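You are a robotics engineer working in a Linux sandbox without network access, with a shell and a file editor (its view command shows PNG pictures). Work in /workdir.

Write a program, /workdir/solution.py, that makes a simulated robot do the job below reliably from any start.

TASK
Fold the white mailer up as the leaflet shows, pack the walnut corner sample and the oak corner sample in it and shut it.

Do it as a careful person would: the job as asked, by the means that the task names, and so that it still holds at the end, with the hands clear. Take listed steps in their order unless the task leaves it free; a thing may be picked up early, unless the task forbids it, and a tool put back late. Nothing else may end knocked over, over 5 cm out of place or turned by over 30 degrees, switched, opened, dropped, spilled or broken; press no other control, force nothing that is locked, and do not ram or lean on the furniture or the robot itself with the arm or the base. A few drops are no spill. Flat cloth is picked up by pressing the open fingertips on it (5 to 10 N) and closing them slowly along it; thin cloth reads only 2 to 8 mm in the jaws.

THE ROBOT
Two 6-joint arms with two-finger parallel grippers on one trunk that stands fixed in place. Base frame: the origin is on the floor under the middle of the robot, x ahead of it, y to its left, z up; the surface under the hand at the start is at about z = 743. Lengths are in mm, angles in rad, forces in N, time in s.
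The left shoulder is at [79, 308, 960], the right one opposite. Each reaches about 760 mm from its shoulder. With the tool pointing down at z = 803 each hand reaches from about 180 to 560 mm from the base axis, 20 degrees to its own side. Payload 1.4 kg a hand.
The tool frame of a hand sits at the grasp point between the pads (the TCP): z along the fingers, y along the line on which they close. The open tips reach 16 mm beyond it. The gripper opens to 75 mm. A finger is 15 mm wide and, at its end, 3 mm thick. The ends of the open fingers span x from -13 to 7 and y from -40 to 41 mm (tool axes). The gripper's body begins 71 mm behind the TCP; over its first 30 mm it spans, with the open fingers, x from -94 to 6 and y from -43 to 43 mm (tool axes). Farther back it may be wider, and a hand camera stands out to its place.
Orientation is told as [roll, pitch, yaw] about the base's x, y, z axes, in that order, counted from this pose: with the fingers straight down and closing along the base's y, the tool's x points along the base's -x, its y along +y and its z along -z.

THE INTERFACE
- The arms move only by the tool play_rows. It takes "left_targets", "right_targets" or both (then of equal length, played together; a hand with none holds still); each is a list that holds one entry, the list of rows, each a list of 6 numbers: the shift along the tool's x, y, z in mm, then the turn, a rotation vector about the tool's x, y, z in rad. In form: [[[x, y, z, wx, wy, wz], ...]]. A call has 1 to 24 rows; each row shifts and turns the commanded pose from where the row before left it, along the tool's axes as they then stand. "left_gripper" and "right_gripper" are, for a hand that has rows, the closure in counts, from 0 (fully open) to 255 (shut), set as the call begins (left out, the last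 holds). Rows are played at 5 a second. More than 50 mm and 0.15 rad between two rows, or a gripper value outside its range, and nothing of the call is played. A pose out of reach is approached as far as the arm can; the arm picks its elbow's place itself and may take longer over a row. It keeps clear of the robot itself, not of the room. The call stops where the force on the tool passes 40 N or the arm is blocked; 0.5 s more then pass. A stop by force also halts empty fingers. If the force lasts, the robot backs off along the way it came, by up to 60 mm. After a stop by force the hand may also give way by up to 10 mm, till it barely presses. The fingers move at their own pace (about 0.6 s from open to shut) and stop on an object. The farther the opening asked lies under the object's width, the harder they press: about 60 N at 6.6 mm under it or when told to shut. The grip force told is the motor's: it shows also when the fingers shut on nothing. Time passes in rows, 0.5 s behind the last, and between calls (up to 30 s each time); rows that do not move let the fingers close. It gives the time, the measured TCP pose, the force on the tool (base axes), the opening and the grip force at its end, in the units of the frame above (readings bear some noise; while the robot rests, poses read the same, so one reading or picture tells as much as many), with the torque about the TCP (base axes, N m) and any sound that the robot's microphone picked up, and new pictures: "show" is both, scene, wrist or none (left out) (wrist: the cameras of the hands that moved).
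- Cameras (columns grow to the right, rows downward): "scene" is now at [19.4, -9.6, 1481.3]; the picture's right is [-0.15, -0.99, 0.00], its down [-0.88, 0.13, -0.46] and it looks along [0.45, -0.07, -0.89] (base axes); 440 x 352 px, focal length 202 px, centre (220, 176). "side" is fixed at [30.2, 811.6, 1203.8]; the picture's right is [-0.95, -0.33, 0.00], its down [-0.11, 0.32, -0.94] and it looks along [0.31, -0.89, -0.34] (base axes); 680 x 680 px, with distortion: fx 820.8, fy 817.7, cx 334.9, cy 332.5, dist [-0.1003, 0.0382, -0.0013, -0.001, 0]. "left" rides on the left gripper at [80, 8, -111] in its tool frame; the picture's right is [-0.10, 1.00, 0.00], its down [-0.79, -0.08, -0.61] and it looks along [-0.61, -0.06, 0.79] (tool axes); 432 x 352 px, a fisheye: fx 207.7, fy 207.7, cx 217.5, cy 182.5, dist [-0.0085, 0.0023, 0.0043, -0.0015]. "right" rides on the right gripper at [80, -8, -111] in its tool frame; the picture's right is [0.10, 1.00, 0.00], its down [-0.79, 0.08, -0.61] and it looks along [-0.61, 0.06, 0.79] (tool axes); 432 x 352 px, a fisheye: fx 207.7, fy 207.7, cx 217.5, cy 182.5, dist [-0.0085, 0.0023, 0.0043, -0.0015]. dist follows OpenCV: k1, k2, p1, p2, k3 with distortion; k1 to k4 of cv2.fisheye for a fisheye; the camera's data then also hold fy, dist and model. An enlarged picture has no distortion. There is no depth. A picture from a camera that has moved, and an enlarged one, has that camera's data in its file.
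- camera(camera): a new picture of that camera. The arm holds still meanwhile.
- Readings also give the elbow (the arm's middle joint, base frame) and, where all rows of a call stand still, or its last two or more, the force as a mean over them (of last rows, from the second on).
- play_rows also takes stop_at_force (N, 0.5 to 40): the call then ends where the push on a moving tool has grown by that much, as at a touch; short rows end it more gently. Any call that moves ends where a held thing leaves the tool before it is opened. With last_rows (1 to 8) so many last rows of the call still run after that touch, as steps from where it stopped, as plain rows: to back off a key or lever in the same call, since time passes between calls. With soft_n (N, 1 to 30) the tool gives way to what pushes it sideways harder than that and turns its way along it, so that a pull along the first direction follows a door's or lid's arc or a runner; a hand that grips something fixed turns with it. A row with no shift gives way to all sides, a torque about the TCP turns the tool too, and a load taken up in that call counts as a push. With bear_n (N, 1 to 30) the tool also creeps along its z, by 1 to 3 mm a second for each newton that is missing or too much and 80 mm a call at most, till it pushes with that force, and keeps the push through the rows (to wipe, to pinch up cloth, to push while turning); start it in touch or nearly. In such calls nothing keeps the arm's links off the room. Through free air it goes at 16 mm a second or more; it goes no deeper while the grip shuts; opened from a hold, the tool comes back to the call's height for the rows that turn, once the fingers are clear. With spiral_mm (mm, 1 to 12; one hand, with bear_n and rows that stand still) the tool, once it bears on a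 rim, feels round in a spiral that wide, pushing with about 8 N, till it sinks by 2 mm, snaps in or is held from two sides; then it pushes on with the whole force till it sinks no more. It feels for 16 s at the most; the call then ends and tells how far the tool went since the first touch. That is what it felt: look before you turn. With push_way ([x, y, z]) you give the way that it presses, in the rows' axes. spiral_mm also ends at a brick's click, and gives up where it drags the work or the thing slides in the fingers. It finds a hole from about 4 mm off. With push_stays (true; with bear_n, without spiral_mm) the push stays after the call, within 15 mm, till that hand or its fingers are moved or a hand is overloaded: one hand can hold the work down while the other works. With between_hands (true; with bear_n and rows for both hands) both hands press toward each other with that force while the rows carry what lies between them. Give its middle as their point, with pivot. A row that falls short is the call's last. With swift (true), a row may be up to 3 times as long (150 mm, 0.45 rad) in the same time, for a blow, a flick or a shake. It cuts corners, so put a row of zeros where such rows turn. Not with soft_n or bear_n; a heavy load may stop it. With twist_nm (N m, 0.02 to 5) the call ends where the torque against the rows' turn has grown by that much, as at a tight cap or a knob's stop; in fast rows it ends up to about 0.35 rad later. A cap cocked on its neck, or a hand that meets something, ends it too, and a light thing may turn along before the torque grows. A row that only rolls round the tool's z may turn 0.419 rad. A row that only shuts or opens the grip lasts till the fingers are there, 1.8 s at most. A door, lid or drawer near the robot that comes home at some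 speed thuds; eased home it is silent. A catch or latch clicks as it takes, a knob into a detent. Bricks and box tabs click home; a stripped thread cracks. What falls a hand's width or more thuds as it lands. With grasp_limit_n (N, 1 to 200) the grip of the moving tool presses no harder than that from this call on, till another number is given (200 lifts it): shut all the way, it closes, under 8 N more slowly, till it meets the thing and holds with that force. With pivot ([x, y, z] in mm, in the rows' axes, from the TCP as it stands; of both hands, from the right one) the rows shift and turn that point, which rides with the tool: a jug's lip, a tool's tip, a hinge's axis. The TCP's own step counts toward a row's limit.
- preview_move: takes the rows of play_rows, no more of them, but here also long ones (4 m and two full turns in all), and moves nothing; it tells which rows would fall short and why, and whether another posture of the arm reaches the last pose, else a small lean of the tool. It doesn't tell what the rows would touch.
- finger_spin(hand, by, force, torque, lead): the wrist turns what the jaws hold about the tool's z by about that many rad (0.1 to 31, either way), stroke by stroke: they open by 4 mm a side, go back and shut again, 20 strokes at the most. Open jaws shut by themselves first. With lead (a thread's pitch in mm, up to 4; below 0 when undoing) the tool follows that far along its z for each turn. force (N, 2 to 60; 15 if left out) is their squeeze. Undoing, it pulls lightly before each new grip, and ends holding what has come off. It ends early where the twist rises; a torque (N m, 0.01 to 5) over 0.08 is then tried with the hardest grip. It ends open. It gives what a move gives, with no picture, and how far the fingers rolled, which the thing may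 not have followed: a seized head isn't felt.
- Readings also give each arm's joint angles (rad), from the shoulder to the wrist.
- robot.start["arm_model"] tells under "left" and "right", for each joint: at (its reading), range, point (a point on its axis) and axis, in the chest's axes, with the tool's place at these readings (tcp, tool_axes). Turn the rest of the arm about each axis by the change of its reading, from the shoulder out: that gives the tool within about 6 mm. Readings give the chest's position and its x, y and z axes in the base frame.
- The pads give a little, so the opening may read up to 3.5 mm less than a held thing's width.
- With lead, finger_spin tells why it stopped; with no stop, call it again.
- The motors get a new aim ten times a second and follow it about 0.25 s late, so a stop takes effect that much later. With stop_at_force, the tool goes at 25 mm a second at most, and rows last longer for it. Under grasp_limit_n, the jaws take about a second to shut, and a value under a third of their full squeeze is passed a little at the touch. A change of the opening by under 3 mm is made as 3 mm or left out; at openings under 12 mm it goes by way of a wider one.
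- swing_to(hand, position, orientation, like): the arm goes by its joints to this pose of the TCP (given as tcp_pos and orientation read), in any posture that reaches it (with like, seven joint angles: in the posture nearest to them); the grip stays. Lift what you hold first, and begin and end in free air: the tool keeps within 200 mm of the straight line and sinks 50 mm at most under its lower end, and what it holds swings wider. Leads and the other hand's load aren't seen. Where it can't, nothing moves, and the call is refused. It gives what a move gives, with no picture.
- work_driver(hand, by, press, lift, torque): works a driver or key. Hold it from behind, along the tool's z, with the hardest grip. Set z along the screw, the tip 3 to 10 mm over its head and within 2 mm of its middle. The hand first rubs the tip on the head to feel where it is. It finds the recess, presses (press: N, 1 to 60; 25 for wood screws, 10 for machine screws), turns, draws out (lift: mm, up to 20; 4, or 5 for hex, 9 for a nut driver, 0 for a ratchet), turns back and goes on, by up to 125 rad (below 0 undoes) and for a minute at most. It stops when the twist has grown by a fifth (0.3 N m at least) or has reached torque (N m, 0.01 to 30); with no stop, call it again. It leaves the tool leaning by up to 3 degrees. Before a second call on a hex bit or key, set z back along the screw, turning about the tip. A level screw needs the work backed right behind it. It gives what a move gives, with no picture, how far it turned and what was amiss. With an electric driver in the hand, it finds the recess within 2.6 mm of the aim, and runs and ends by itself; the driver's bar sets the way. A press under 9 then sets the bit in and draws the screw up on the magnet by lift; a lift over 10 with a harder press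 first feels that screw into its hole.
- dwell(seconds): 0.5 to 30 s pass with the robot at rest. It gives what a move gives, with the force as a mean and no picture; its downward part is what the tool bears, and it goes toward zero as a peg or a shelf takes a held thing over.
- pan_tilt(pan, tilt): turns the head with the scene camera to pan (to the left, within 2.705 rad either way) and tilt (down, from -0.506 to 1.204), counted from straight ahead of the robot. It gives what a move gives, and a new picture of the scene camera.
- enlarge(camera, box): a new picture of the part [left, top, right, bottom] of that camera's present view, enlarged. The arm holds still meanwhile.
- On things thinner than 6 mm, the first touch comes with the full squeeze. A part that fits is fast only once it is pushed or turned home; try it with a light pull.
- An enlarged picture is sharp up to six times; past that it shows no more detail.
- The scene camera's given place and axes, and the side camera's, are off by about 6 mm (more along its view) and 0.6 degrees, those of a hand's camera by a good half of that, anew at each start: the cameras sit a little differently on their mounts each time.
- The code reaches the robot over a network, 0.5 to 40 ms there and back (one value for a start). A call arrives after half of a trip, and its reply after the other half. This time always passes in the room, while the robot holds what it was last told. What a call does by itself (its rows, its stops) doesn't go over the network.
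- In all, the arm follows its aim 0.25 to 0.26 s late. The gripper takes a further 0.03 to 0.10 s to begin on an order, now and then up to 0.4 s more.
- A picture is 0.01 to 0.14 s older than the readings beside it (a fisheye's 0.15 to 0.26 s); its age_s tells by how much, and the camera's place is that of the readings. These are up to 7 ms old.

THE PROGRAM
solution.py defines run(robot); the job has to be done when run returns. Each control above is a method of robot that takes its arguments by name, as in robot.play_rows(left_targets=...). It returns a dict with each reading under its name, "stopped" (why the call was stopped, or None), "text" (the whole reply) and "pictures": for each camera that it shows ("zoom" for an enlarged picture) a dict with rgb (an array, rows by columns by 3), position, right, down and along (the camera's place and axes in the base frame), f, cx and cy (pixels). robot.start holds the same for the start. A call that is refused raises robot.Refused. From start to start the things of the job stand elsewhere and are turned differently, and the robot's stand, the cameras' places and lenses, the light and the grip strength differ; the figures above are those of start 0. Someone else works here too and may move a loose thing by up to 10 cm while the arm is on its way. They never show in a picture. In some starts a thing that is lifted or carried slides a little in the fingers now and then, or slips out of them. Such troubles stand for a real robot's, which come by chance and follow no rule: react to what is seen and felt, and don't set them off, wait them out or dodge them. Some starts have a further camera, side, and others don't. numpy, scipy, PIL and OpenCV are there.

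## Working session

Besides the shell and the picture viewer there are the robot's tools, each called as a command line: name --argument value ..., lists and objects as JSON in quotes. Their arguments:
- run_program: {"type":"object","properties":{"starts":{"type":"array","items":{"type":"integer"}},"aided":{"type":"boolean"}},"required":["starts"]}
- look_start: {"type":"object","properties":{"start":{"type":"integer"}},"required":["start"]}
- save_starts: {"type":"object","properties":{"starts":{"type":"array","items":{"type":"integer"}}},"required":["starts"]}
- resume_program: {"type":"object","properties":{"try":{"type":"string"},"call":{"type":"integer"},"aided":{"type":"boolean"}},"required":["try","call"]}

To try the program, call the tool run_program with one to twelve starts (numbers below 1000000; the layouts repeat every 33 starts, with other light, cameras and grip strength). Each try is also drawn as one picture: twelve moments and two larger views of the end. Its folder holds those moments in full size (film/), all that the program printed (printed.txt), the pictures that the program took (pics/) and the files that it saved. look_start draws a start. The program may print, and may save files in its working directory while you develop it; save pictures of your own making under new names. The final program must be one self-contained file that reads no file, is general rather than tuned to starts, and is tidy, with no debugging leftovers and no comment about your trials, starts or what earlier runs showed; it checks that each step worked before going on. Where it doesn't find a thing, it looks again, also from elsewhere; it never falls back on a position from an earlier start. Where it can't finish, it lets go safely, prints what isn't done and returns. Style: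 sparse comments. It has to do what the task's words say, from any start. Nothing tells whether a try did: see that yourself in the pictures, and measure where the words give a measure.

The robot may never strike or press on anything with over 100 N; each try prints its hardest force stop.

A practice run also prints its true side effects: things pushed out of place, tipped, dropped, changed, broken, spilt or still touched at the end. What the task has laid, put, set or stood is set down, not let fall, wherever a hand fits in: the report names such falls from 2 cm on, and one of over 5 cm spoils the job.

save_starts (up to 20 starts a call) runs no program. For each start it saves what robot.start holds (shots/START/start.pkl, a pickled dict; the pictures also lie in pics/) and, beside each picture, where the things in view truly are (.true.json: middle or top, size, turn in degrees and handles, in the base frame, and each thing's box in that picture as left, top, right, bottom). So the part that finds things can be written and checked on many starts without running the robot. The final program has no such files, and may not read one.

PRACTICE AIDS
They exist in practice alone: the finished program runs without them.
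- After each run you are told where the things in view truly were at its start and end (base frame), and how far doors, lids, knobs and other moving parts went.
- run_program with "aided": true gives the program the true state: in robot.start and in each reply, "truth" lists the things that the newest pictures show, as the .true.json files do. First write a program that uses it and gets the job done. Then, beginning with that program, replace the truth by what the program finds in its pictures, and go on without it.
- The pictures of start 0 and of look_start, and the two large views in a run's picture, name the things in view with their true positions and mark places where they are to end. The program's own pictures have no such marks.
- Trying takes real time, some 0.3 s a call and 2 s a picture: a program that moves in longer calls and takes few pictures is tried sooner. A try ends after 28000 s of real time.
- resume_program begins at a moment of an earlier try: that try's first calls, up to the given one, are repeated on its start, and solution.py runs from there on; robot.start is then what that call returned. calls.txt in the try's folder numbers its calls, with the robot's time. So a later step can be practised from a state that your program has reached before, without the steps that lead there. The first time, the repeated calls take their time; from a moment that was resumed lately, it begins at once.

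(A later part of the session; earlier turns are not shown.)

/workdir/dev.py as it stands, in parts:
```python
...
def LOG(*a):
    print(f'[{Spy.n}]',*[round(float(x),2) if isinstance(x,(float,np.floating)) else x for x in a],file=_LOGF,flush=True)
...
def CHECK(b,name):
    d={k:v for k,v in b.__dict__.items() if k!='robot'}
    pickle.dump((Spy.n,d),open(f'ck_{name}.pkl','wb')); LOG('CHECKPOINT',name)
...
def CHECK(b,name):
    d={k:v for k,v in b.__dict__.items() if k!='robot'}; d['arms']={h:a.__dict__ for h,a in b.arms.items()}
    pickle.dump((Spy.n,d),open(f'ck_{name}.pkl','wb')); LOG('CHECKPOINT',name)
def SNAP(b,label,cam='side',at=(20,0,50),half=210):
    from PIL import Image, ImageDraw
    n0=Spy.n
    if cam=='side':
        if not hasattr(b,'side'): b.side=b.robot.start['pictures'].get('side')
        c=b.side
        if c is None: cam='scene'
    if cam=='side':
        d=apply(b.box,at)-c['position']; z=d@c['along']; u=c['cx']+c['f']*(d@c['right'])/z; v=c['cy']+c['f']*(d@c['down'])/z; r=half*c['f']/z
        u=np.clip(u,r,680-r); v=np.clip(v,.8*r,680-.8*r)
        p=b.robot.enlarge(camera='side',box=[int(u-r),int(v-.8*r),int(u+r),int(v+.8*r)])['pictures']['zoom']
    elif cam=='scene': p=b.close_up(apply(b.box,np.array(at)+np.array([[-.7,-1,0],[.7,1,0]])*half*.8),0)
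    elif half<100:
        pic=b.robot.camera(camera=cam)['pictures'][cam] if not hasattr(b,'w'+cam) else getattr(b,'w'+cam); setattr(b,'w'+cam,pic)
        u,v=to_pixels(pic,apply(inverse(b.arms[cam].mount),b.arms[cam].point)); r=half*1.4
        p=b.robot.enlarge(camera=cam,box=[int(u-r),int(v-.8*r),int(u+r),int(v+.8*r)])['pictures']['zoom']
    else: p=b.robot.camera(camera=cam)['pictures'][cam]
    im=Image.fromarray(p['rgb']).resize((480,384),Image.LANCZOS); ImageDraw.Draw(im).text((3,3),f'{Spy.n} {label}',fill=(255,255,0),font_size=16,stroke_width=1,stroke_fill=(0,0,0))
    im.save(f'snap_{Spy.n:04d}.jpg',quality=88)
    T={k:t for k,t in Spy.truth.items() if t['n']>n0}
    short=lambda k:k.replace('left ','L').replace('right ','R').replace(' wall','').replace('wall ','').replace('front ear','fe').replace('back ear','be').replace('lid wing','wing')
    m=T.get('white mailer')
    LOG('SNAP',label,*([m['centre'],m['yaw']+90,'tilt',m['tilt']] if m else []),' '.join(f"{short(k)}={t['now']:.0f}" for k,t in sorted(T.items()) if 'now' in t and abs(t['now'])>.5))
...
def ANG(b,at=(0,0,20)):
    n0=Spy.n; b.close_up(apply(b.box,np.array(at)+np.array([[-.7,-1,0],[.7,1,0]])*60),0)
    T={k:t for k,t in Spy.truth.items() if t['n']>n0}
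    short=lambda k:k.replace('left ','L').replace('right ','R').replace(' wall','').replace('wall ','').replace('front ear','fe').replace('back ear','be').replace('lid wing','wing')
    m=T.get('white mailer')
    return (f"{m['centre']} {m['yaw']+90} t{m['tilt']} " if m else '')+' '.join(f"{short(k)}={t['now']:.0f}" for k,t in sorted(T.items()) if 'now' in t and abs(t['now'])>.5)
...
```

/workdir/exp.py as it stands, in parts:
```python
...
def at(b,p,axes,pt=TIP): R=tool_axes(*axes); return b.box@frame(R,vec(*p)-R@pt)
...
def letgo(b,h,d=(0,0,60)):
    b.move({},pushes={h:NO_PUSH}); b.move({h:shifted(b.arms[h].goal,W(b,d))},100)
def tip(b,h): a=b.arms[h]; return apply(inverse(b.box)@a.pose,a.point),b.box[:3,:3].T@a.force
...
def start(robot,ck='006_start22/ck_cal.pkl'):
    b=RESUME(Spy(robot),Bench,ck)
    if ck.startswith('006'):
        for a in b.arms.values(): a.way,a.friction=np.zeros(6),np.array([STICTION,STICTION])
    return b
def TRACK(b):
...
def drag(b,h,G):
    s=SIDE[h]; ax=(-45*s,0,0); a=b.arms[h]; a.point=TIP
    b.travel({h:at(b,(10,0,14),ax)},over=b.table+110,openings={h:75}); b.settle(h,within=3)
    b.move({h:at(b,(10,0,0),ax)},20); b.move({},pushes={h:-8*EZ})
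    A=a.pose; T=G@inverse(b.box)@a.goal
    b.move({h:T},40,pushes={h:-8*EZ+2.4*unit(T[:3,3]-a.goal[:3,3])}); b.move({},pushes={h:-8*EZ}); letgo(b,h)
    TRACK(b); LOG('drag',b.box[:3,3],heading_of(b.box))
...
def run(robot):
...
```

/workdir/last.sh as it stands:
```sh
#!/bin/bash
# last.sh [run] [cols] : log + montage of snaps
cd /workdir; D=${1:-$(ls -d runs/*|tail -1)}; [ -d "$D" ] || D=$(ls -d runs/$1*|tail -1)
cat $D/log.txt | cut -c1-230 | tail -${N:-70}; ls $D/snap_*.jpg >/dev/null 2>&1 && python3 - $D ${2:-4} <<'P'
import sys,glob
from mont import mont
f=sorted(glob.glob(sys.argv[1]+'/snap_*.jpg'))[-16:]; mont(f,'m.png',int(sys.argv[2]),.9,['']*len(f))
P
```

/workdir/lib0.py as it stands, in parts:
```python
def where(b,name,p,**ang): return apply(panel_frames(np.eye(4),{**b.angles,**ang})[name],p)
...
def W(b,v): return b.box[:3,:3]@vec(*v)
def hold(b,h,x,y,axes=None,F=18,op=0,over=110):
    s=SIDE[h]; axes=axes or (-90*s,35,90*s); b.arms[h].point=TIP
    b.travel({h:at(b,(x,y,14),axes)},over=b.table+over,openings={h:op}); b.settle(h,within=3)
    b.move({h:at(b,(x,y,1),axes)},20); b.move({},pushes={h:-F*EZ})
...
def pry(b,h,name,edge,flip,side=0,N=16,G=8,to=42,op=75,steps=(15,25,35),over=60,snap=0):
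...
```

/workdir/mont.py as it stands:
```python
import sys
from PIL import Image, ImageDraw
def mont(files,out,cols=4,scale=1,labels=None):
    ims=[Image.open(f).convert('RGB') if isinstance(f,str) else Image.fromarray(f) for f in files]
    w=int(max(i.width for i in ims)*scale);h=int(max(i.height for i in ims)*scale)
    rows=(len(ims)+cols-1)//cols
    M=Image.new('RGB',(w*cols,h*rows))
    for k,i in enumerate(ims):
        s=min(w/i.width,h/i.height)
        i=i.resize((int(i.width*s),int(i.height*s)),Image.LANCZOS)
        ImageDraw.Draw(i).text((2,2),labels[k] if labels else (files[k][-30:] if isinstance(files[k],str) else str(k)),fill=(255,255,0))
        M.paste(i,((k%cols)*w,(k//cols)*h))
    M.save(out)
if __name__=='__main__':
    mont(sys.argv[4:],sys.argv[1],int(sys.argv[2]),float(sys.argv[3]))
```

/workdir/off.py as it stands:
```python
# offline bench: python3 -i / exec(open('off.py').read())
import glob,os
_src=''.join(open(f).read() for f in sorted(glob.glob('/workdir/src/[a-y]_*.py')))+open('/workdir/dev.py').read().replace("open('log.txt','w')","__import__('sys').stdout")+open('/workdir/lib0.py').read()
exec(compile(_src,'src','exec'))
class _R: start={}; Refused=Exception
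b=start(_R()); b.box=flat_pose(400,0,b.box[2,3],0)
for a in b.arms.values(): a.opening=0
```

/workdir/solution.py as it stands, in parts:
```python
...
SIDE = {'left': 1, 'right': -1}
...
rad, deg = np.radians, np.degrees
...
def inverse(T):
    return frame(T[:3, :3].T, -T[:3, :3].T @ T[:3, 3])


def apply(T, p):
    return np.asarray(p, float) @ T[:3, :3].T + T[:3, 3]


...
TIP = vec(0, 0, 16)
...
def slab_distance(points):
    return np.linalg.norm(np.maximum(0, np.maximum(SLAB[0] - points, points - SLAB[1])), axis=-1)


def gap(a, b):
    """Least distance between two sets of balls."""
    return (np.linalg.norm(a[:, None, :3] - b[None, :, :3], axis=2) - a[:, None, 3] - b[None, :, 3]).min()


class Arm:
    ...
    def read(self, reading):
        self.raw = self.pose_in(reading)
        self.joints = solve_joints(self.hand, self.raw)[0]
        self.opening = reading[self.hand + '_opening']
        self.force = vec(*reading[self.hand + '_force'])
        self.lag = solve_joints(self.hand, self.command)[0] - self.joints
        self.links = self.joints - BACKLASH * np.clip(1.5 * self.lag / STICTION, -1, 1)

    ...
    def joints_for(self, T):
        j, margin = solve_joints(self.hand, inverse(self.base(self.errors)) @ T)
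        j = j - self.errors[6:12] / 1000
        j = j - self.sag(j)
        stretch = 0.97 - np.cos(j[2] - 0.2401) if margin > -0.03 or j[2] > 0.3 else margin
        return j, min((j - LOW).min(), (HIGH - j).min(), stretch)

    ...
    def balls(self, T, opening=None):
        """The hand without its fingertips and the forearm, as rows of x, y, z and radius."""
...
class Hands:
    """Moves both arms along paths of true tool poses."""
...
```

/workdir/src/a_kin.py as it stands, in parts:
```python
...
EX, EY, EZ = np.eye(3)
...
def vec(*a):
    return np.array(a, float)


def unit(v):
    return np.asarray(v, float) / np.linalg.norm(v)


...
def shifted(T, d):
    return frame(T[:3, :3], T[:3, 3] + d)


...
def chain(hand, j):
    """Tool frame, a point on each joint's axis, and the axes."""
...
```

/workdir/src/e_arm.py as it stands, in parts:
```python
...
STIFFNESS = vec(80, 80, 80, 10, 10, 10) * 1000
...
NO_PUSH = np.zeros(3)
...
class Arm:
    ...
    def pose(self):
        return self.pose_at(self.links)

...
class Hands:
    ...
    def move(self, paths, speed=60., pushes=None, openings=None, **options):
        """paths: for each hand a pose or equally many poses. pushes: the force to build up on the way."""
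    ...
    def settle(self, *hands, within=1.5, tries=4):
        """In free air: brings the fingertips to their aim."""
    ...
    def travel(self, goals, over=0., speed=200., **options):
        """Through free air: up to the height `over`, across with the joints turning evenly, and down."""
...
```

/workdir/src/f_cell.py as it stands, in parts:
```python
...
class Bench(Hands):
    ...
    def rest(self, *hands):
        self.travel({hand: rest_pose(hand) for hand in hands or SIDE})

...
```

resume_program --try "006_start22" --call 45 --aided true

```text
start 22: the program crashed; ended at 90 s after 1 calls; force stops 0; side effects: none; picture: runs/020_start22/film.png
truly, at the start (base frame, mm): white mailer middle [394.0, 32.0, 758.0], turned -81.0 degrees; walnut corner sample middle [514.0, 326.0, 766.0], turned -88.0 degrees; white mailer inside top [398.0, 32.0, 759.0], turned -81.0 degrees; oak corner sample middle [520.0, -260.0, 766.0], turned -50.0 degrees; white mailer left front ear middle [277.0, 150.0, 758.0], turned to -0.0 degrees (shut 90.0, open 0.0); white mailer left outer wall middle [372.0, 170.0, 758.0], turned to 0.0 degrees (shut 90.0, open 0.0); white mailer left wall top middle [366.0, 204.0, 758.0], turned to -0.0 degrees (shut 90.0, open 0.0); white mailer left inner wall middle [361.0, 238.0, 758.0], turned to -0.0 degrees (shut 90.0, open 0.0); white mailer front wall middle [297.0, 16.0, 758.0], turned to 0.0 degrees (shut 90.0, open 0.0); white mailer left back ear middle [468.0, 180.0, 758.0], turned to 0.0 degrees (shut 90.0, open 0.0); white mailer back wall middle [491.0, 47.0, 758.0], turned to 0.0 degrees (shut 90.0, open 0.0); white mailer right front ear middle [320.0, -117.0, 758.0], turned to -0.0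 degrees (shut 90.0, open 0.0); white mailer left lid wing middle [568.0, 182.0, 758.0], turned to 0.0 degrees (shut 90.0, open 0.0); white mailer right outer wall middle [416.0, -106.0, 758.0], turned to 0.0 degrees (shut 90.0, open 0.0); white mailer lid middle [586.0, 63.0, 758.0], turned to -0.0 degrees (shut 90.0, open 0.0); packing work board middle [523.0, -49.0, 752.0], turned -81.0 degrees
truly, at the end (base frame, mm): white mailer middle [394.0, 32.0, 758.0], turned -81.0 degrees; walnut corner sample middle [514.0, 326.0, 766.0], turned -88.0 degrees; white mailer inside top [398.0, 32.0, 759.0], turned -81.0 degrees; oak corner sample middle [520.0, -260.0, 766.0], turned -50.0 degrees; white mailer left inner wall middle [361.0, 238.0, 758.0], turned to -0.0 degrees (shut 90.0, open 0.0); white mailer left wall top middle [366.0, 204.0, 758.0], turned to -0.0 degrees (shut 90.0, open 0.0); white mailer left front ear middle [277.0, 150.0, 758.0], turned to -0.0 degrees (shut 90.0, open 0.0); white mailer left outer wall middle [372.0, 170.0, 758.0], turned to 0.0 degrees (shut 90.0, open 0.0); white mailer right inner wall middle [427.0, -175.0, 758.0], turned to -0.0 degrees (shut 90.0, open 0.0); white mailer right front ear middle [320.0, -117.0, 758.0], turned to -0.0 degrees (shut 90.0, open 0.0); white mailer left back ear middle [468.0, 180.0, 758.0], turned to 0.0 degrees (shut 90.0, open 0.0); white mailer right wall top middle [422.0, -141.0, 758.0], turned to -0.0 degrees (shut 90.0, open 0.0); shirt mount middle [257.0, 686.0, 755.0], turned -78.0 degrees; white mailer right outer wall middle [416.0, -106.0, 758.0], turned to 0.0 degrees (shut 90.0, open 0.0); white mailer left lid wing middle [568.0, 182.0, 758.0], turned to 0.0 degrees (shut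 90.0, open 0.0); white mailer front wall middle [297.0, 16.0, 758.0], turned to 0.0 degrees (shut 90.0, open 0.0)
truly, parts that move: white mailer left front ear turns from 90 (shut) to 0 (open) degrees: -0 at the start, -0 to -0 on the way, -0 at the end; white mailer left outer wall turns from 90 (shut) to 0 (open) degrees: 0 at the start, 0 to 0 on the way, 0 at the end; white mailer left wall top turns from 90 (shut) to 0 (open) degrees: -0 at the start, -0 to -0 on the way, -0 at the end; white mailer left inner wall turns from 90 (shut) to 0 (open) degrees: -0 at the start, -0 to -0 on the way, -0 at the end; white mailer front wall turns from 90 (shut) to 0 (open) degrees: 0 at the start, 0 to 0 on the way, 0 at the end; white mailer left back ear turns from 90 (shut) to 0 (open) degrees: 0 at the start, 0 to 0 on the way, 0 at the end; white mailer back wall turns from 90 (shut) to 0 (open) degrees: 0 at the start, 0 to 0 on the way, 0 at the end; white mailer right front ear turns from 90 (shut) to 0 (open) degrees: -0 at the start, -0 to -0 on the way, -0 at the end
Traceback (most recent call last):
  File "solution.py", line 839, in run
    drag(b,R,flat_pose(400,0,b.box[2,3],0)); b.rest(R); TRACK(b); CHECK(b,'std')
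    ~~~~^^^^^^^^^^^^^^^^^^^^^^^^^^^^^^^^^^^
  File "solution.py", line 829, in drag
    b.travel({h:at(b,(10,0,14),ax)},over=b.table+110,openings={h:75}); b.settle(h,within=3)
    ~~~~~~~~^^^^^^^^^^^^^^^^^^^^^^^^^^^^^^^^^^^^^^^^^^^^^^^^^^^^^^^^^
  File "solution.py", line 599, in travel
    return self.move(paths, speed, **options)
           ~~~~~~~~~^^^^^^^^^^^^^^^^^^^^^^^^^
  File "solution.py", line 560, in move
    raise Trouble(f'a pose is out of the {hand} hand\'s reach')
<run_path>.Trouble: a pose is out of the right hand's reach
```

```bash
cd /workdir && ./last.sh
```

```text
(no output)
```

View /workdir/m.png

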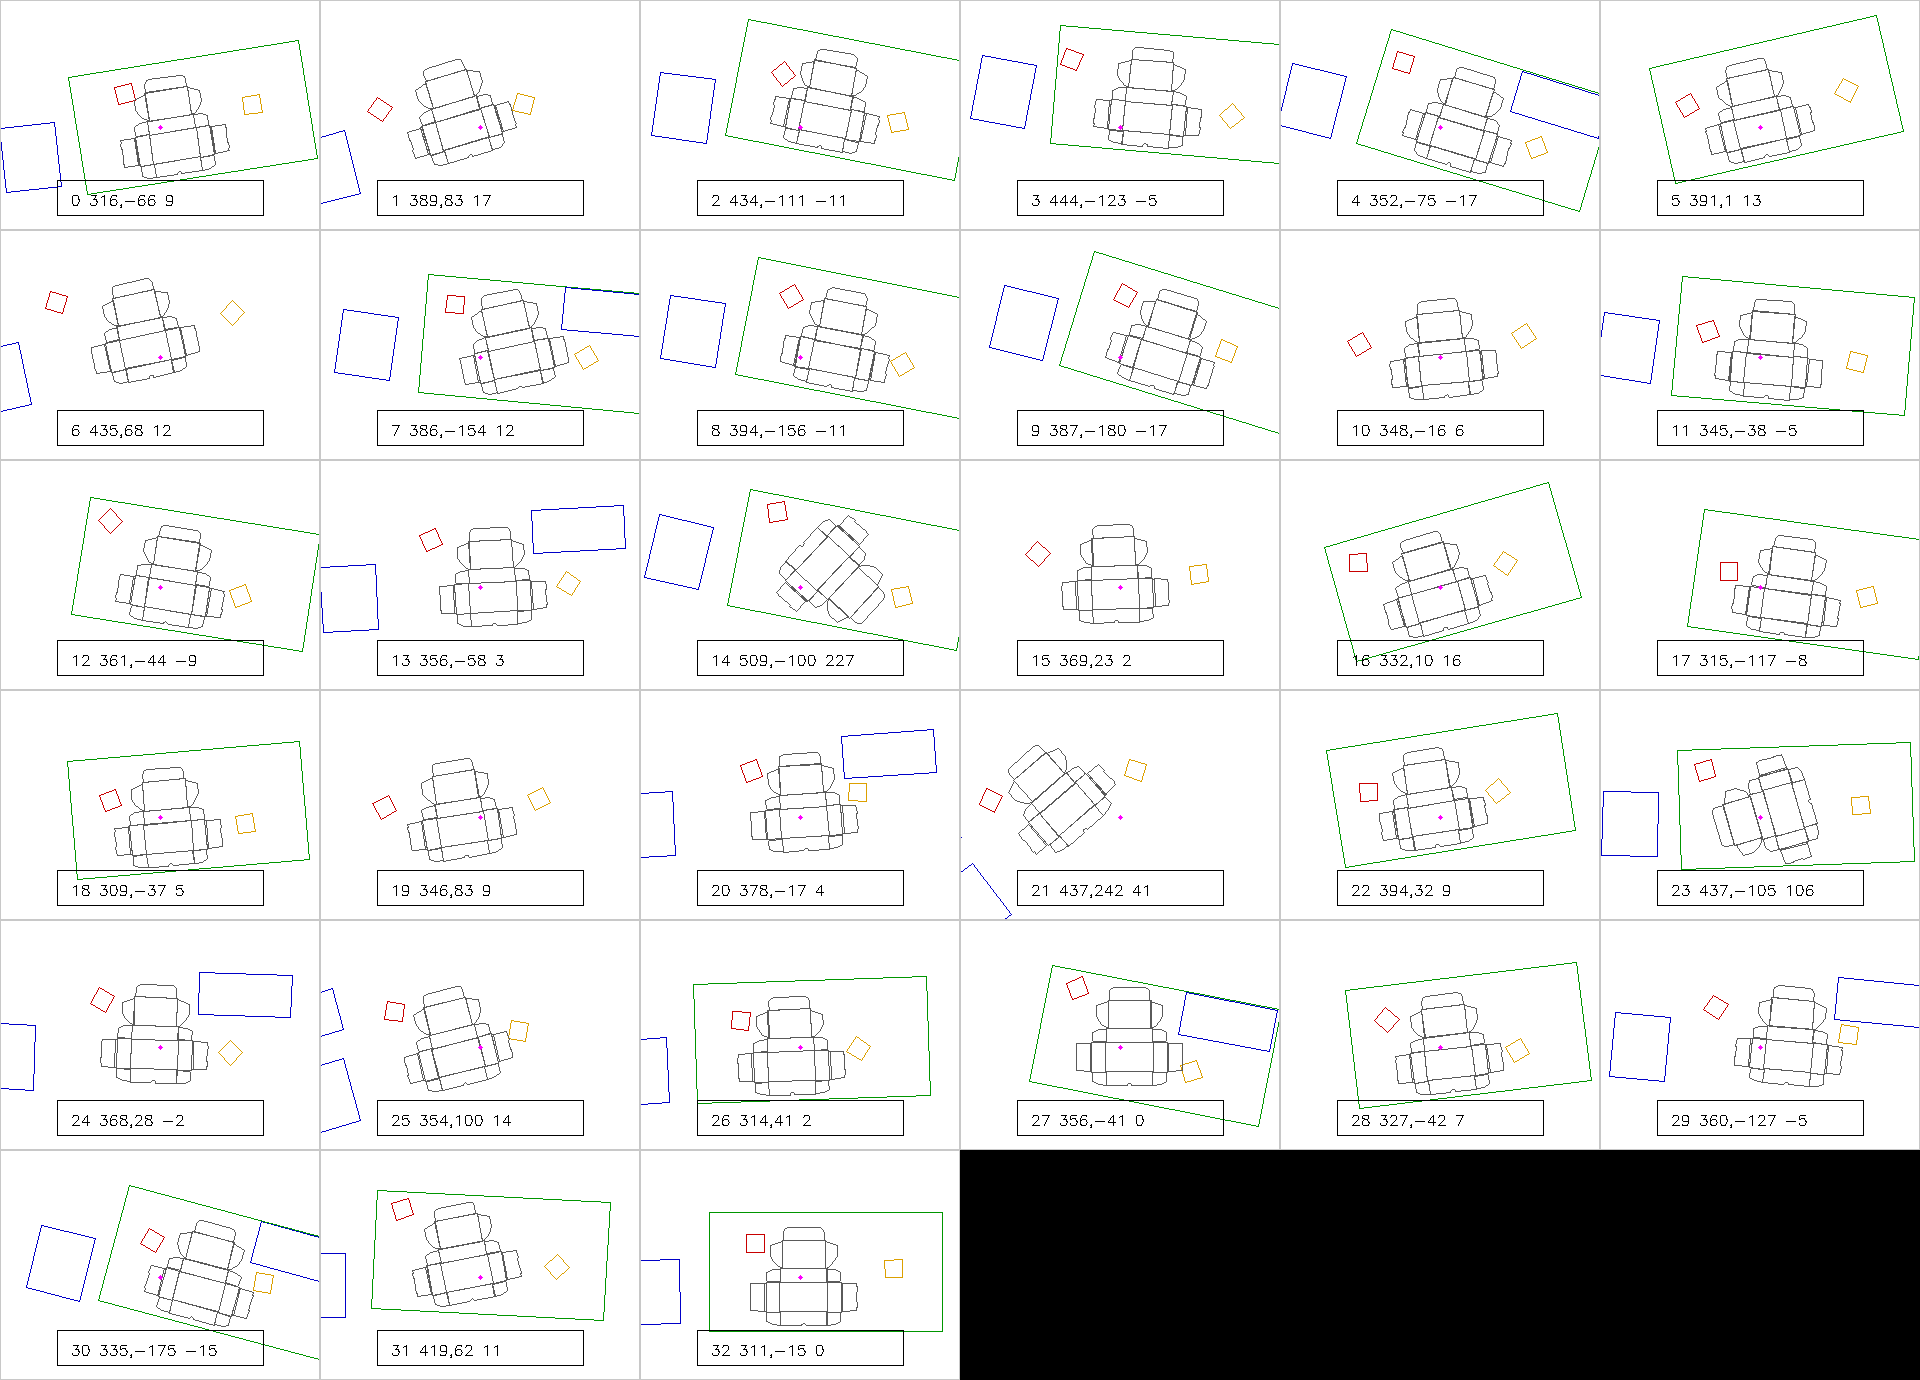

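```bash
cd /workdir && sed -i 's/^cat \$D\/log.txt/rm -f m.png; cat $D\/log.txt/' last.sh && cat > dry.py <<'E'
# dry run of solution.py: ideal arms, prints tight spots
import sys,traceback
src=open('/workdir/solution.py').read().replace("open('log.txt','w')","open('/dev/null','w')")
exec(compile(src,'/workdir/solution.py','exec'))
DRY=True
class _R: start={'pictures':{}}; Refused=Exception; dwell=lambda *a,**k:None
SNAP=TRACK=CHECK=lambda *a,**k:None
TRUE=ANG=lambda *a,**k:''
def _send(s,poses,openings=None,**k):
    for h,P in poses.items(): a=s.arms[h]; a.command=P[-1]; a.joints=a.links=a.aim.copy()
    for h,o in (openings or {}).items(): s.arms[h].opening=o
    return {'left_grasp_force':0,'right_grasp_force':0,'text':'','stopped':None}
Hands.send=_send; Hands.settle=lambda *a,**k:None
_room=Hands.room; _seen=[]
def room(s,h,T,opening=None):
    r=_room(s,h,T,opening)
    if sys._getframe(2).f_code.co_name!='move' and sys._getframe(1).f_code.co_name!='move': return r
    _seen.append((h,r,T)); return 100
Hands.room=room
_move=Hands.move
def mv(s,*a,**k):
    _seen.clear(); g0={h:s.arms[h].goal for h in SIDE}; out=_move(s,*a,**k)
    P={h:[T for g,_,T in _seen if g==h] for h in SIDE}; n=max(map(len,P.values()))
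    g=min(gap(*[s.arms[h].balls(P[h][i] if P[h] else g0[h]) for h in SIDE]) for i in range(n))
    h,r,T=min(_seen,key=lambda x:x[1])
    if r<10 or g<35:
        B=s.arms[h].balls(T); j,m=s.arms[h].joints_for(T)
        print('TIGHT',[f'{f.name}:{f.lineno}' for f in traceback.extract_stack()[1:-1]],h,'joint %.0f slab %.0f board %.0f gap %.0f'%(200*m,(slab_distance(B[:,:3])-B[:,3]).min(),(B[:,2]-B[:,3]).min()-s.table,g),deg(j).round(),apply(inverse(s.box)@T,TIP).round())
    return out
Hands.move=mv
run(_R()); print('dry ok')
E
cat > go.sh <<'E'
#!/bin/bash
cd /workdir; cat lib0.py e.py > exp.py; ./build.sh exp.py && python3 dry.py 2>&1 | tail -25
E
chmod +x go.sh; echo "DRY=False" >> dev.py
sed -i 's/ax=(-45\*s,0,0)/ax=(-45*s,15,180-45*s)/' lib0.py; ./go.sh
```

```text
TIGHT ['run:847', 'travel:599'] left joint 76 slab 192 board 22 gap 306 [  9.  66.  67.  31. -54. -17.] [201. 166.  10.]
dry ok
```

resume_program --try "006_start22" --call 45 --aided true

```text
start 22: the program ran to its end; ended at 258 s after 123 calls; force stops 0; side effects: none; picture: runs/021_start22/film.png
truly, at the start (base frame, mm): white mailer middle [394.0, 32.0, 758.0], turned -81.0 degrees; walnut corner sample middle [514.0, 326.0, 766.0], turned -88.0 degrees; white mailer inside top [398.0, 32.0, 759.0], turned -81.0 degrees; oak corner sample middle [520.0, -260.0, 766.0], turned -50.0 degrees; white mailer left front ear middle [277.0, 150.0, 758.0], turned to -0.0 degrees (shut 90.0, open 0.0); white mailer left outer wall middle [372.0, 170.0, 758.0], turned to 0.0 degrees (shut 90.0, open 0.0); white mailer left wall top middle [366.0, 204.0, 758.0], turned to -0.0 degrees (shut 90.0, open 0.0); white mailer left inner wall middle [361.0, 238.0, 758.0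], turned to -0.0 degrees (shut 90.0, open 0.0); white mailer front wall middle [297.0, 16.0, 758.0], turned to 0.0 degrees (shut 90.0, open 0.0); white mailer left back ear middle [468.0, 180.0, 758.0], turned to 0.0 degrees (shut 90.0, open 0.0); white mailer back wall middle [491.0, 47.0, 758.0], turned to 0.0 degrees (shut 90.0, open 0.0); white mailer right front ear middle [320.0, -117.0, 758.0], turned to -0.0 degrees (shut 90.0, open 0.0); white mailer left lid wing middle [568.0, 182.0, 758.0], turned to 0.0 degrees (shut 90.0, open 0.0); white mailer right outer wall middle [416.0, -106.0, 758.0], turned to 0.0 degrees (shut 90.0, open 0.0); white mailer lid middle [586.0, 63.0, 758.0], turned to -0.0 degrees (shut 90.0, open 0.0); packing work board middle [523.0, -49.0, 752.0], turned -81.0 degrees
truly, at the end (base frame, mm): white mailer middle [382.0, 24.0, 758.0], turned -79.0 degrees; walnut corner sample middle [514.0, 326.0, 766.0], turned -88.0 degrees; white mailer inside top [386.0, 25.0, 759.0], turned -79.0 degrees; oak corner sample middle [520.0, -260.0, 766.0], turned -50.0 degrees; white mailer left inner wall middle [343.0, 229.0, 759.0], turned to 0.5 degrees (shut 90.0, open 0.0); white mailer left wall top middle [349.0, 196.0, 758.0], turned to 1.2 degrees (shut 90.0, open 0.0); white mailer left outer wall middle [356.0, 161.0, 758.0], turned to 0.0 degrees (shut 90.0, open 0.0); white mailer left front ear middle [262.0, 138.0, 758.0], turned to 0.8 degrees (shut 90.0, open 0.0); white mailer right inner wall middle [421.0, -182.0, 758.0], turned to 0.2 degrees (shut 90.0, open 0.0); white mailer left back ear middle [443.0, 173.0, 780.0], turned to 4.8 degrees (shut 90.0, open 0.0); white mailer right front ear middle [312.0, -127.0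, 758.0], turned to 1.1 degrees (shut 90.0, open 0.0); white mailer left lid wing middle [517.0, 172.0, 848.0], turned to 15.9 degrees (shut 90.0, open 0.0); white mailer right wall top middle [415.0, -148.0, 758.0], turned to -0.0 degrees (shut 90.0, open 0.0); shirt mount middle [257.0, 686.0, 755.0], turned -78.0 degrees; white mailer right outer wall middle [408.0, -114.0, 758.0], turned to 0.0 degrees (shut 90.0, open 0.0); white mailer right back ear middle [495.0, -92.0, 778.0], turned to -0.5 degrees (shut 90.0, open 0.0)
truly, parts that move: white mailer left front ear turns from 90 (shut) to 0 (open) degrees: -0 at the start, -0 to 1 on the way, 0.8 at the end; white mailer left outer wall turns from 90 (shut) to 0 (open) degrees: 0 at the start, -1.1 to 1 on the way, 0 at the end; white mailer left wall top turns from 90 (shut) to 0 (open) degrees: -0 at the start, -0 to 1.3 on the way, 1.2 at the end; white mailer left inner wall turns from 90 (shut) to 0 (open) degrees: -0 at the start, -0 to 0.5 on the way, 0.5 at the end; white mailer front wall turns from 90 (shut) to 0 (open) degrees: 0 at the start, 0 to 0 on the way, 0 at the end; white mailer left back ear turns from 90 (shut) to 0 (open) degrees: 0 at the start, -0.1 to 20.3 on the way, 4.8 at the end; white mailer back wall turns from 90 (shut) to 0 (open) degrees: 0 at the start, 0 to 81.9 on the way, 36.4 at the end; white mailer right front ear turns from 90 (shut) to 0 (open) degrees: -0 at the start, -0 to 1.1 on the way, 1.1 at the end
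```

```bash
cd /workdir && ./last.sh
```

```text
[59] drag [394.8  28.7 751. ] 9.89
[61] CHECKPOINT std
[71] pry back [127.4 123.9  -2.3] [127.  124.5  -1.9] [ 88.4 123.1  -3.2] [ 4.8 -1.4 17.1]
[74]   grip 73.7 10.8
[76]     22 57.0 0.1 [ 43.5 123.   -4.3] [ 3.4 -2.1 16.5] [393.0, 29.0, 758.0] 9.0 t0 back=3 Lbe=3 lid=-1
[80]   rest [393.0, 28.0, 758.0] 9.0 t0 back=3 Lbe=3 lid=-1
[88] pry back [132. 130.  -1.] [129.7 132.5  -1.9] [ 90.9 131.2  -3.3] [ 4.  -1.2 18. ]
[91]   grip 71.1 13.9
[93]     42 55.1 13.3 [ 49.6 131.   -8.8] [10.3 -0.9 12.2] [388.0, 27.0, 760.0] 9.0 t1 back=38 Lbe=20 Lfe=1 Louter=1
[97]   rest [387.0, 26.0, 758.0] 10.0 t0 back=9 Lbe=5 Lfe=1 lid=-1
[104] pry back [130.9 131.5  -2.3] [131.  131.3  -2.1] [ 92.  130.3  -3.2] [ 3.4 -2.  17.5]
[107]   grip 68.0 12.1
[109]     48 55.1 14.1 [ 50.3 130.5 -10.9] [ 6.4  0.2 21.3] [384.0, 25.0, 758.0] 10.0 t0 back=56 Lbe=17 Lfe=1 lid=-1
[113]   rest [383.0, 24.0, 758.0] 11.0 t0 back=14 Lbe=6 Lfe=1 lid=-2
[116] CHECKPOINT pried
[130] SNAP in [383.0, 24.0, 758.0] 11.0 tilt 0 back=14 Lbe=6 lid=-2
[131] 25 [187.1 154.6  47.9] [ 8.1  2.2 -4.8]
[132] SNAP 25 [383.0, 24.0, 758.0] 11.0 tilt 0 back=23 Lbe=6 Lwing=3
[133] 50 [156.7 155.8  92.6] [ 8.5  1.3 -4.2]
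[134] SNAP 50 [383.0, 24.0, 758.0] 11.0 tilt 0 back=42 Lbe=6 Lwing=10 lid=3
[135] 80 [ 97.6 154.1 125.4] [ 8.7  3.4 -3.2]
[136] SNAP 80 [383.0, 24.0, 758.0] 11.0 tilt 0 back=64 Lbe=6 Lwing=24 lid=6
[137] 108 [ 45.9 154.8 129.4] [ 9.1  2.7 -1.4]
[138] SNAP 108 [382.0, 24.0, 758.0] 11.0 tilt 0 back=82 Lbe=6 Lwing=37
[140] SNAP rest [382.0, 24.0, 758.0] 11.0 tilt 0 back=26 Lbe=6 Lwing=20
[150] 70 [117.3 150.6 124.9] [ 8.4  3.1 -1.6]
[151] SNAP 70 [383.0, 24.0, 763.0] 11.0 tilt 2 back=56 Lbe=6 Lwing=22 lid=2 Rfe=1 Router=1
[152] 100 [ 56.5 153.  131.2] [ 7.4  1.8 -2.2]
[153] SNAP 100 [382.0, 24.0, 760.0] 11.0 tilt 1 Lbe=6 Lwing=27 lid=4 Rfe=1 Rwing=-1 Router=1
[154] 130 [ -4.4 151.9 107.4] [ 7.3  2.7 -1.8]
[155] SNAP 130 [382.0, 24.0, 758.0] 11.0 tilt 0 Lbe=6 Lfe=1 Lwing=33 Louter=-1 Ltop=1 Rfe=1 Rwing=-1
[156] 150 [-36.9 150.   68. ] [2.6 3.2 5.6]
[157] SNAP 150 [382.0, 24.0, 758.0] 11.0 tilt 0 Lfe=1 Lwing=43 Ltop=1 Rfe=1 Rwing=-6
[158] 165 [-61.6 151.5  31.5] [1.1 2.  3. ]
[159] SNAP 165 [382.0, 24.0, 758.0] 11.0 tilt 0 Lbe=5 Lfe=1 Ltop=1 Rfe=1
[161] SNAP rest [382.0, 24.0, 758.0] 11.0 tilt 0 back=36 Lbe=5 Lwing=18 lid=-1 Rfe=1
[168] CHECKPOINT back
```

View /workdir/m.png

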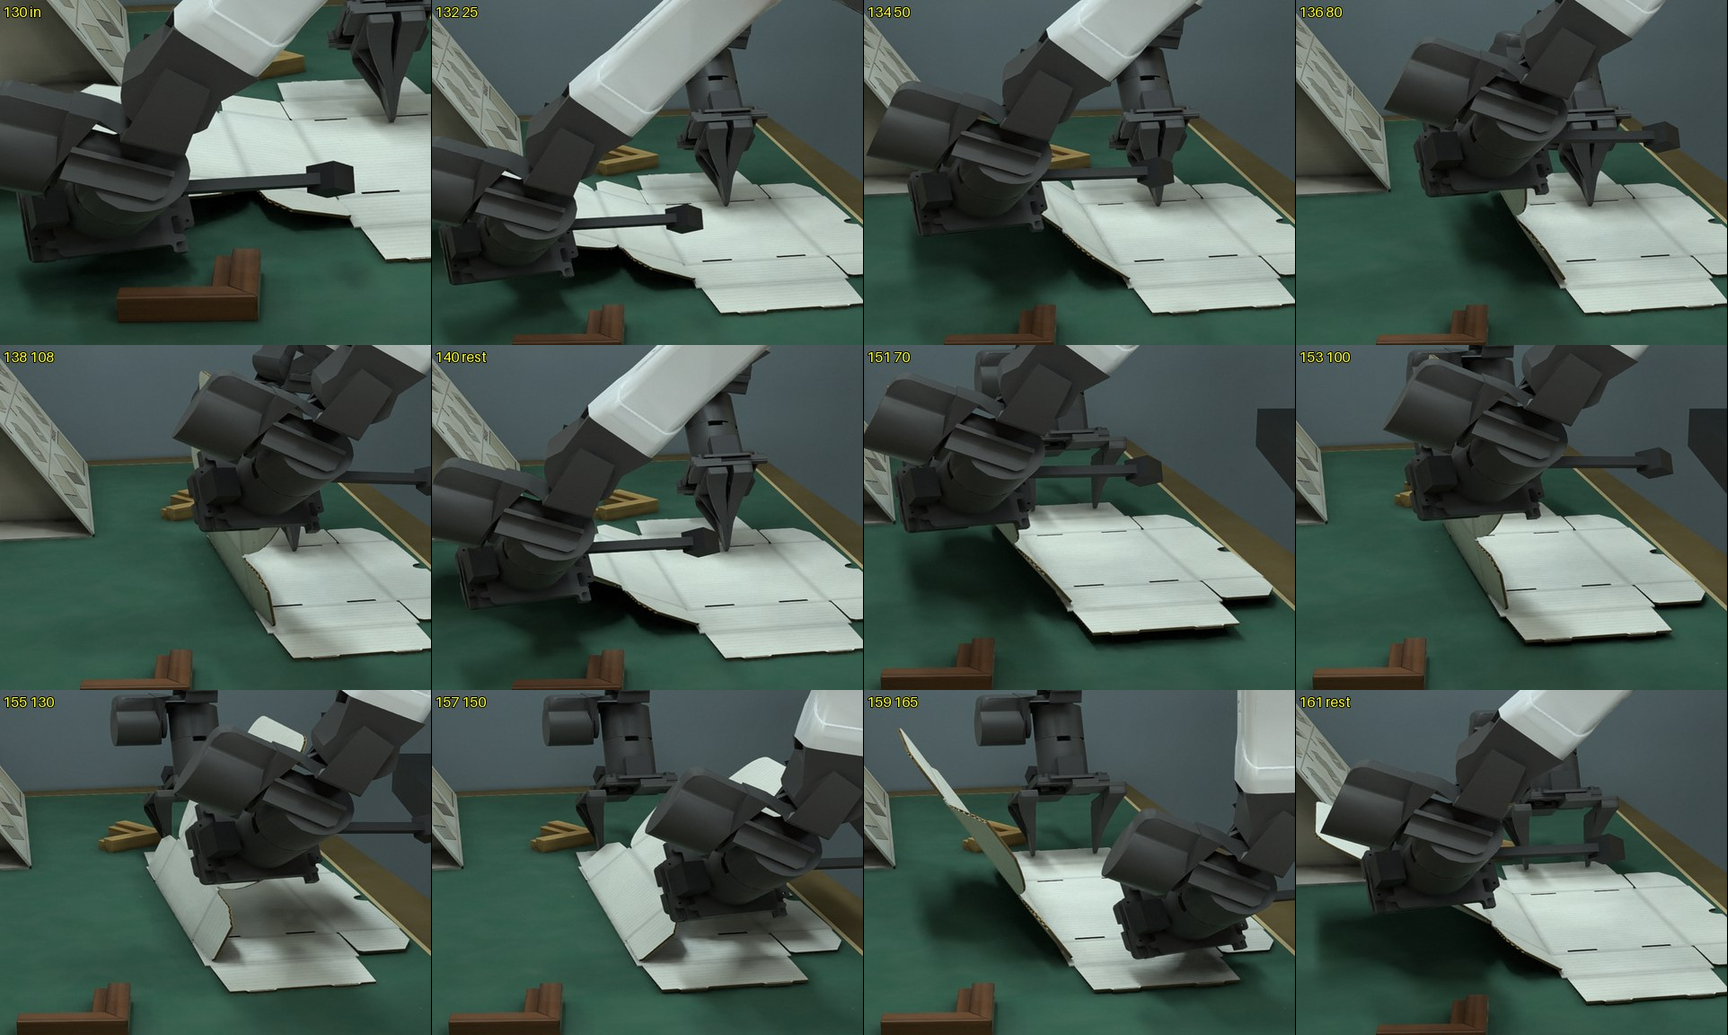

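```bash
cd /workdir && cat > e.py <<'E'
def run(robot):
    b=start(robot); TRACK(b); h=R; a=b.arms[h]
    for N,op,ax,d in ((4,75,(45,15,225),-1),(12,75,(45,15,225),1),(8,0,(45,15,225),-1)):
        b.travel({h:at(b,(0,-30,14),ax)},over=b.table+50,openings={h:op}); b.settle(h,within=3)
        b.move({h:at(b,(0,-30,0),ax)},20); b.move({},pushes={h:-N*EZ}); T=a.goal; p0=a.pose[:3,3]; LOG(N,op,*tip(b,h))
        for F in (0.2,.4,.6,.8,1,1.3):
            b.move({h:shifted(T,d*EY*F*20)},20,pushes={h:N*(d*F*EY-EZ)}); LOG('  ',F,a.pose[:3,3]-p0,a.force,ANG(b))
        letgo(b,h); TRACK(b)
E
./go.sh
```

```text
dry ok
```

resume_program --try "006_start22" --call 45 --aided true

```text
start 22: the program ran to its end; ended at 138 s after 61 calls; force stops 0; side effects: none; picture: runs/022_start22/film.png
truly, at the start (base frame, mm): white mailer middle [394.0, 32.0, 758.0], turned -81.0 degrees; walnut corner sample middle [514.0, 326.0, 766.0], turned -88.0 degrees; white mailer inside top [398.0, 32.0, 759.0], turned -81.0 degrees; oak corner sample middle [520.0, -260.0, 766.0], turned -50.0 degrees; white mailer left front ear middle [277.0, 150.0, 758.0], turned to -0.0 degrees (shut 90.0, open 0.0); white mailer left outer wall middle [372.0, 170.0, 758.0], turned to 0.0 degrees (shut 90.0, open 0.0); white mailer left wall top middle [366.0, 204.0, 758.0], turned to -0.0 degrees (shut 90.0, open 0.0); white mailer left inner wall middle [361.0, 238.0, 758.0], turned to -0.0 degrees (shut 90.0, open 0.0); white mailer front wall middle [297.0, 16.0, 758.0], turned to 0.0 degrees (shut 90.0, open 0.0); white mailer left back ear middle [468.0, 180.0, 758.0], turned to 0.0 degrees (shut 90.0, open 0.0); white mailer back wall middle [491.0,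 47.0, 758.0], turned to 0.0 degrees (shut 90.0, open 0.0); white mailer right front ear middle [320.0, -117.0, 758.0], turned to -0.0 degrees (shut 90.0, open 0.0); white mailer left lid wing middle [568.0, 182.0, 758.0], turned to 0.0 degrees (shut 90.0, open 0.0); white mailer right outer wall middle [416.0, -106.0, 758.0], turned to 0.0 degrees (shut 90.0, open 0.0); white mailer lid middle [586.0, 63.0, 758.0], turned to -0.0 degrees (shut 90.0, open 0.0); packing work board middle [523.0, -49.0, 752.0], turned -81.0 degrees
truly, at the end (base frame, mm): white mailer middle [395.0, 33.0, 758.0], turned -81.0 degrees; walnut corner sample middle [514.0, 326.0, 766.0], turned -88.0 degrees; white mailer inside top [399.0, 34.0, 759.0], turned -81.0 degrees; oak corner sample middle [520.0, -260.0, 766.0], turned -50.0 degrees; white mailer right outer wall middle [417.0, -105.0, 758.0], turned to 0.0 degrees (shut 90.0, open 0.0); white mailer back wall middle [492.0, 49.0, 758.0], turned to 0.0 degrees (shut 90.0, open 0.0); white mailer front wall middle [298.0, 17.0, 758.0], turned to 0.0 degrees (shut 90.0, open 0.0); white mailer right wall top middle [423.0, -139.0, 758.0], turned to 0.0 degrees (shut 90.0, open 0.0); white mailer right back ear middle [512.0, -84.0, 758.0], turned to 0.0 degrees (shut 90.0, open 0.0); white mailer right front ear middle [321.0, -115.0, 758.0], turned to 0.0 degrees (shut 90.0, open 0.0); packing work board middle [523.0, -49.0, 752.0], turned -81.0 degrees; white mailer right inner wall middle [429.0, -173.0, 758.0], turned to 0.0 degrees (shut 90.0, open 0.0); white mailer left outer wall middle [372.0, 171.0, 758.0], turned to 0.0 degrees (shut 90.0, open 0.0); white mailer lid middle [587.0, 65.0, 758.0], turned to -0.0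 degrees (shut 90.0, open 0.0); white mailer right lid wing middle [608.0, -54.0, 758.0], turned to 0.0 degrees (shut 90.0, open 0.0); white mailer left back ear middle [468.0, 182.0, 758.0], turned to 0.0 degrees (shut 90.0, open 0.0)
truly, parts that move: white mailer left front ear turns from 90 (shut) to 0 (open) degrees: -0 at the start, -0 to -0 on the way, 0 at the end; white mailer left outer wall turns from 90 (shut) to 0 (open) degrees: 0 at the start, 0 to 0 on the way, 0 at the end; white mailer left wall top turns from 90 (shut) to 0 (open) degrees: -0 at the start, -0 to -0 on the way, 0 at the end; white mailer left inner wall turns from 90 (shut) to 0 (open) degrees: -0 at the start, -0 to -0 on the way, 0 at the end; white mailer front wall turns from 90 (shut) to 0 (open) degrees: 0 at the start, 0 to 0 on the way, 0 at the end; white mailer left back ear turns from 90 (shut) to 0 (open) degrees: 0 at the start, 0 to 0 on the way, 0 at the end; white mailer back wall turns from 90 (shut) to 0 (open) degrees: 0 at the start, 0 to 0 on the way, 0 at the end; white mailer right front ear turns from 90 (shut) to 0 (open) degrees: -0 at the start, -0 to -0 on the way, 0 at the end
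```

```bash
cd /workdir && ./last.sh
```

```text
[52] 4 75 [ -2.5 -30.1   1.3] [4.1 2.2 9.9]
[54]    0.2 [ 1.6 -0.9  0.4] [4.5 7.2 3.5] [394.0, 32.0, 758.0] 9.0 t0 
[56]    0.4 [ 1.4 -1.7  0.2] [2.2 6.4 2.2] [394.0, 32.0, 758.0] 9.0 t0 
[58]    0.6 [ 1.7 -5.4  0.3] [2.7 7.9 2.6] [394.0, 32.0, 758.0] 9.0 t0 
[60]    0.8 [  2.2 -10.7   0.1] [0.6 7.1 2.9] [394.0, 31.0, 758.0] 9.0 t0 
[62]    1 [  3.1 -18.9   0.3] [5.1 8.3 2.5] [394.0, 30.0, 758.0] 9.0 t0 
[64]    1.3 [  3.4 -27.4  -0.1] [3.8 6.3 2.7] [394.0, 29.0, 758.0] 9.0 t0 
[71] 12 75 [ -1.2 -29.7  -0.8] [ 3.3  1.6 17. ]
[73]    0.2 [-0.4  0.4  0.7] [-1.6 -5.6 13.9] [394.0, 29.0, 758.0] 9.0 t0 
[75]    0.4 [-1.1  1.8  0.7] [ -3.7 -10.8  13.4] [394.0, 29.0, 758.0] 9.0 t0 
[77]    0.6 [-1.   3.2  0.7] [ -4.5 -14.1  12.9] [394.0, 29.0, 758.0] 9.0 t0 
[79]    0.8 [-3.7 18.7  1.6] [ -4.5 -10.9  11.4] [394.0, 31.0, 758.0] 9.0 t0 
[81]    1 [-3.8 40.4  2.3] [-4.5 -8.9  9.8] [394.0, 34.0, 758.0] 9.0 t0 
[83]    1.3 [-3.6 84.6  5.5] [-4.4 -8.5  2.9] [395.0, 43.0, 758.0] 9.0 t0 
[91] 8 0 [ -1.3 -29.7  -0. ] [-1.7 -0.7  9.7]
[93]    0.2 [ 0.5 -0.8  1.3] [4.1 7.9 5.9] [395.0, 38.0, 758.0] 9.0 t0 
[95]    0.4 [-0.  -2.4  1.1] [4.5 8.4 5.9] [395.0, 38.0, 758.0] 9.0 t0 
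[97]    0.6 [-0.3 -7.3  1. ] [2.9 7.8 5.9] [395.0, 38.0, 758.0] 9.0 t0 
[99]    0.8 [  0.1 -14.3   0.8] [ 3.2 10.5  6.8] [395.0, 38.0, 758.0] 9.0 t0 
[101]    1 [  0.1 -27.1   0.8] [3.  9.5 6.7] [395.0, 36.0, 758.0] 9.0 t0 
[103]    1.3 [  0.2 -44.8   0.5] [3.  8.7 7.6] [395.0, 33.0, 758.0] 9.0 t0 
```

```bash
cd /workdir
cat >> lib0.py <<'E'
def give(a,t):
    T,points,axes=chain(a.hand,a.aim); l=np.cross(axes,apply(T,a.point)-points)@t
    return np.sum(l*l/STIFFNESS)
def sweep(b,h,P,ts,f=1.,cap=6.,extra=lambda t:np.zeros(3),speed=60,log=None,again=1):
    a=b.arms[h]
    for t0,t1 in list(zip(ts,ts[1:]))+[(ts[-1],ts[-1])]*again:
        d=np.sign(ts[-1]-ts[0])*abs(ts[-1]-ts[0])/100
        w=unit(apply(P(t1),a.point)-apply(P(t1-d),a.point))
        b.move({h:[P(t) for t in np.linspace(t0,t1,4)[1:]]},speed,pushes={h:f*w+W(b,extra(t1))})
        e=apply(a.goal,a.point)-apply(a.pose,a.point)
        LOG('  sw',t1,'f',f,'lag',e@w,b.box[:3,:3].T@e,log(t1) if log else '')
        f=np.clip(f+(e@w)/give(a,w),0,cap)
    return f
E
cat > e.py <<'E'
def run(robot):
    b=start(robot,'021_start22/ck_pried.pkl'); TRACK(b)
    hold(b,R,-15,-75,(90,40,-90))
    t0=vec(6,0,16); b.arms[L].point=t0
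    def P(t):
        ax=(5,np.interp(t,(12,40,130,165),(57,80,80,62)),95)
        p=where(b,'lid',(185,np.interp(t,(12,40),(125,84)),np.interp(t,(12,40,80),(-22,-14,-3))),back=t,lid=0)
        return at(b,p,ax,t0)
    b.travel({L:at(b,(195,165,10),(5,57,95),t0)},over=b.table+100,openings={L:0}); b.settle(L)
    b.move({L:[at(b,(195,163,1),(5,57,95),t0),P(12)]},25)
    S=lambda t:SNAP(b,str(t),at=(50,0,70))
    sweep(b,L,P,(12,40,70,95,115),cap=4,log=S)
    b.move({L:[P(t) for t in (90,70,50,40)]},100,pushes={L:NO_PUSH}); S('rest')
    letgo(b,R); TRACK(b); hold(b,R,0,-205,(90,25,-90),op=70,over=50)
    sweep(b,L,P,(40,80,120,145,168),cap=5,log=S)
    b.move({L:[P(t) for t in (145,125,105,85,65,55)]},100,pushes={L:NO_PUSH}); S('rest')
    letgo(b,L,(0,90,0)); letgo(b,R); b.rest(); TRACK(b); S('end'); CHECK(b,'back')
    for k in range(2):
        pry(b,L,'front',(-129.7,50),1,N=22,G=14,side=20,steps=(),to=30); TRACK(b)
    b.rest(L); S('front'); TRACK(b); CHECK(b,'front')
E
./go.sh
```

```text
TIGHT ['run:859', 'travel:599'] left joint 78 slab 193 board 22 gap 318 [  9.  66.  68.  35. -55. -11.] [201. 166.  10.]
dry ok
```

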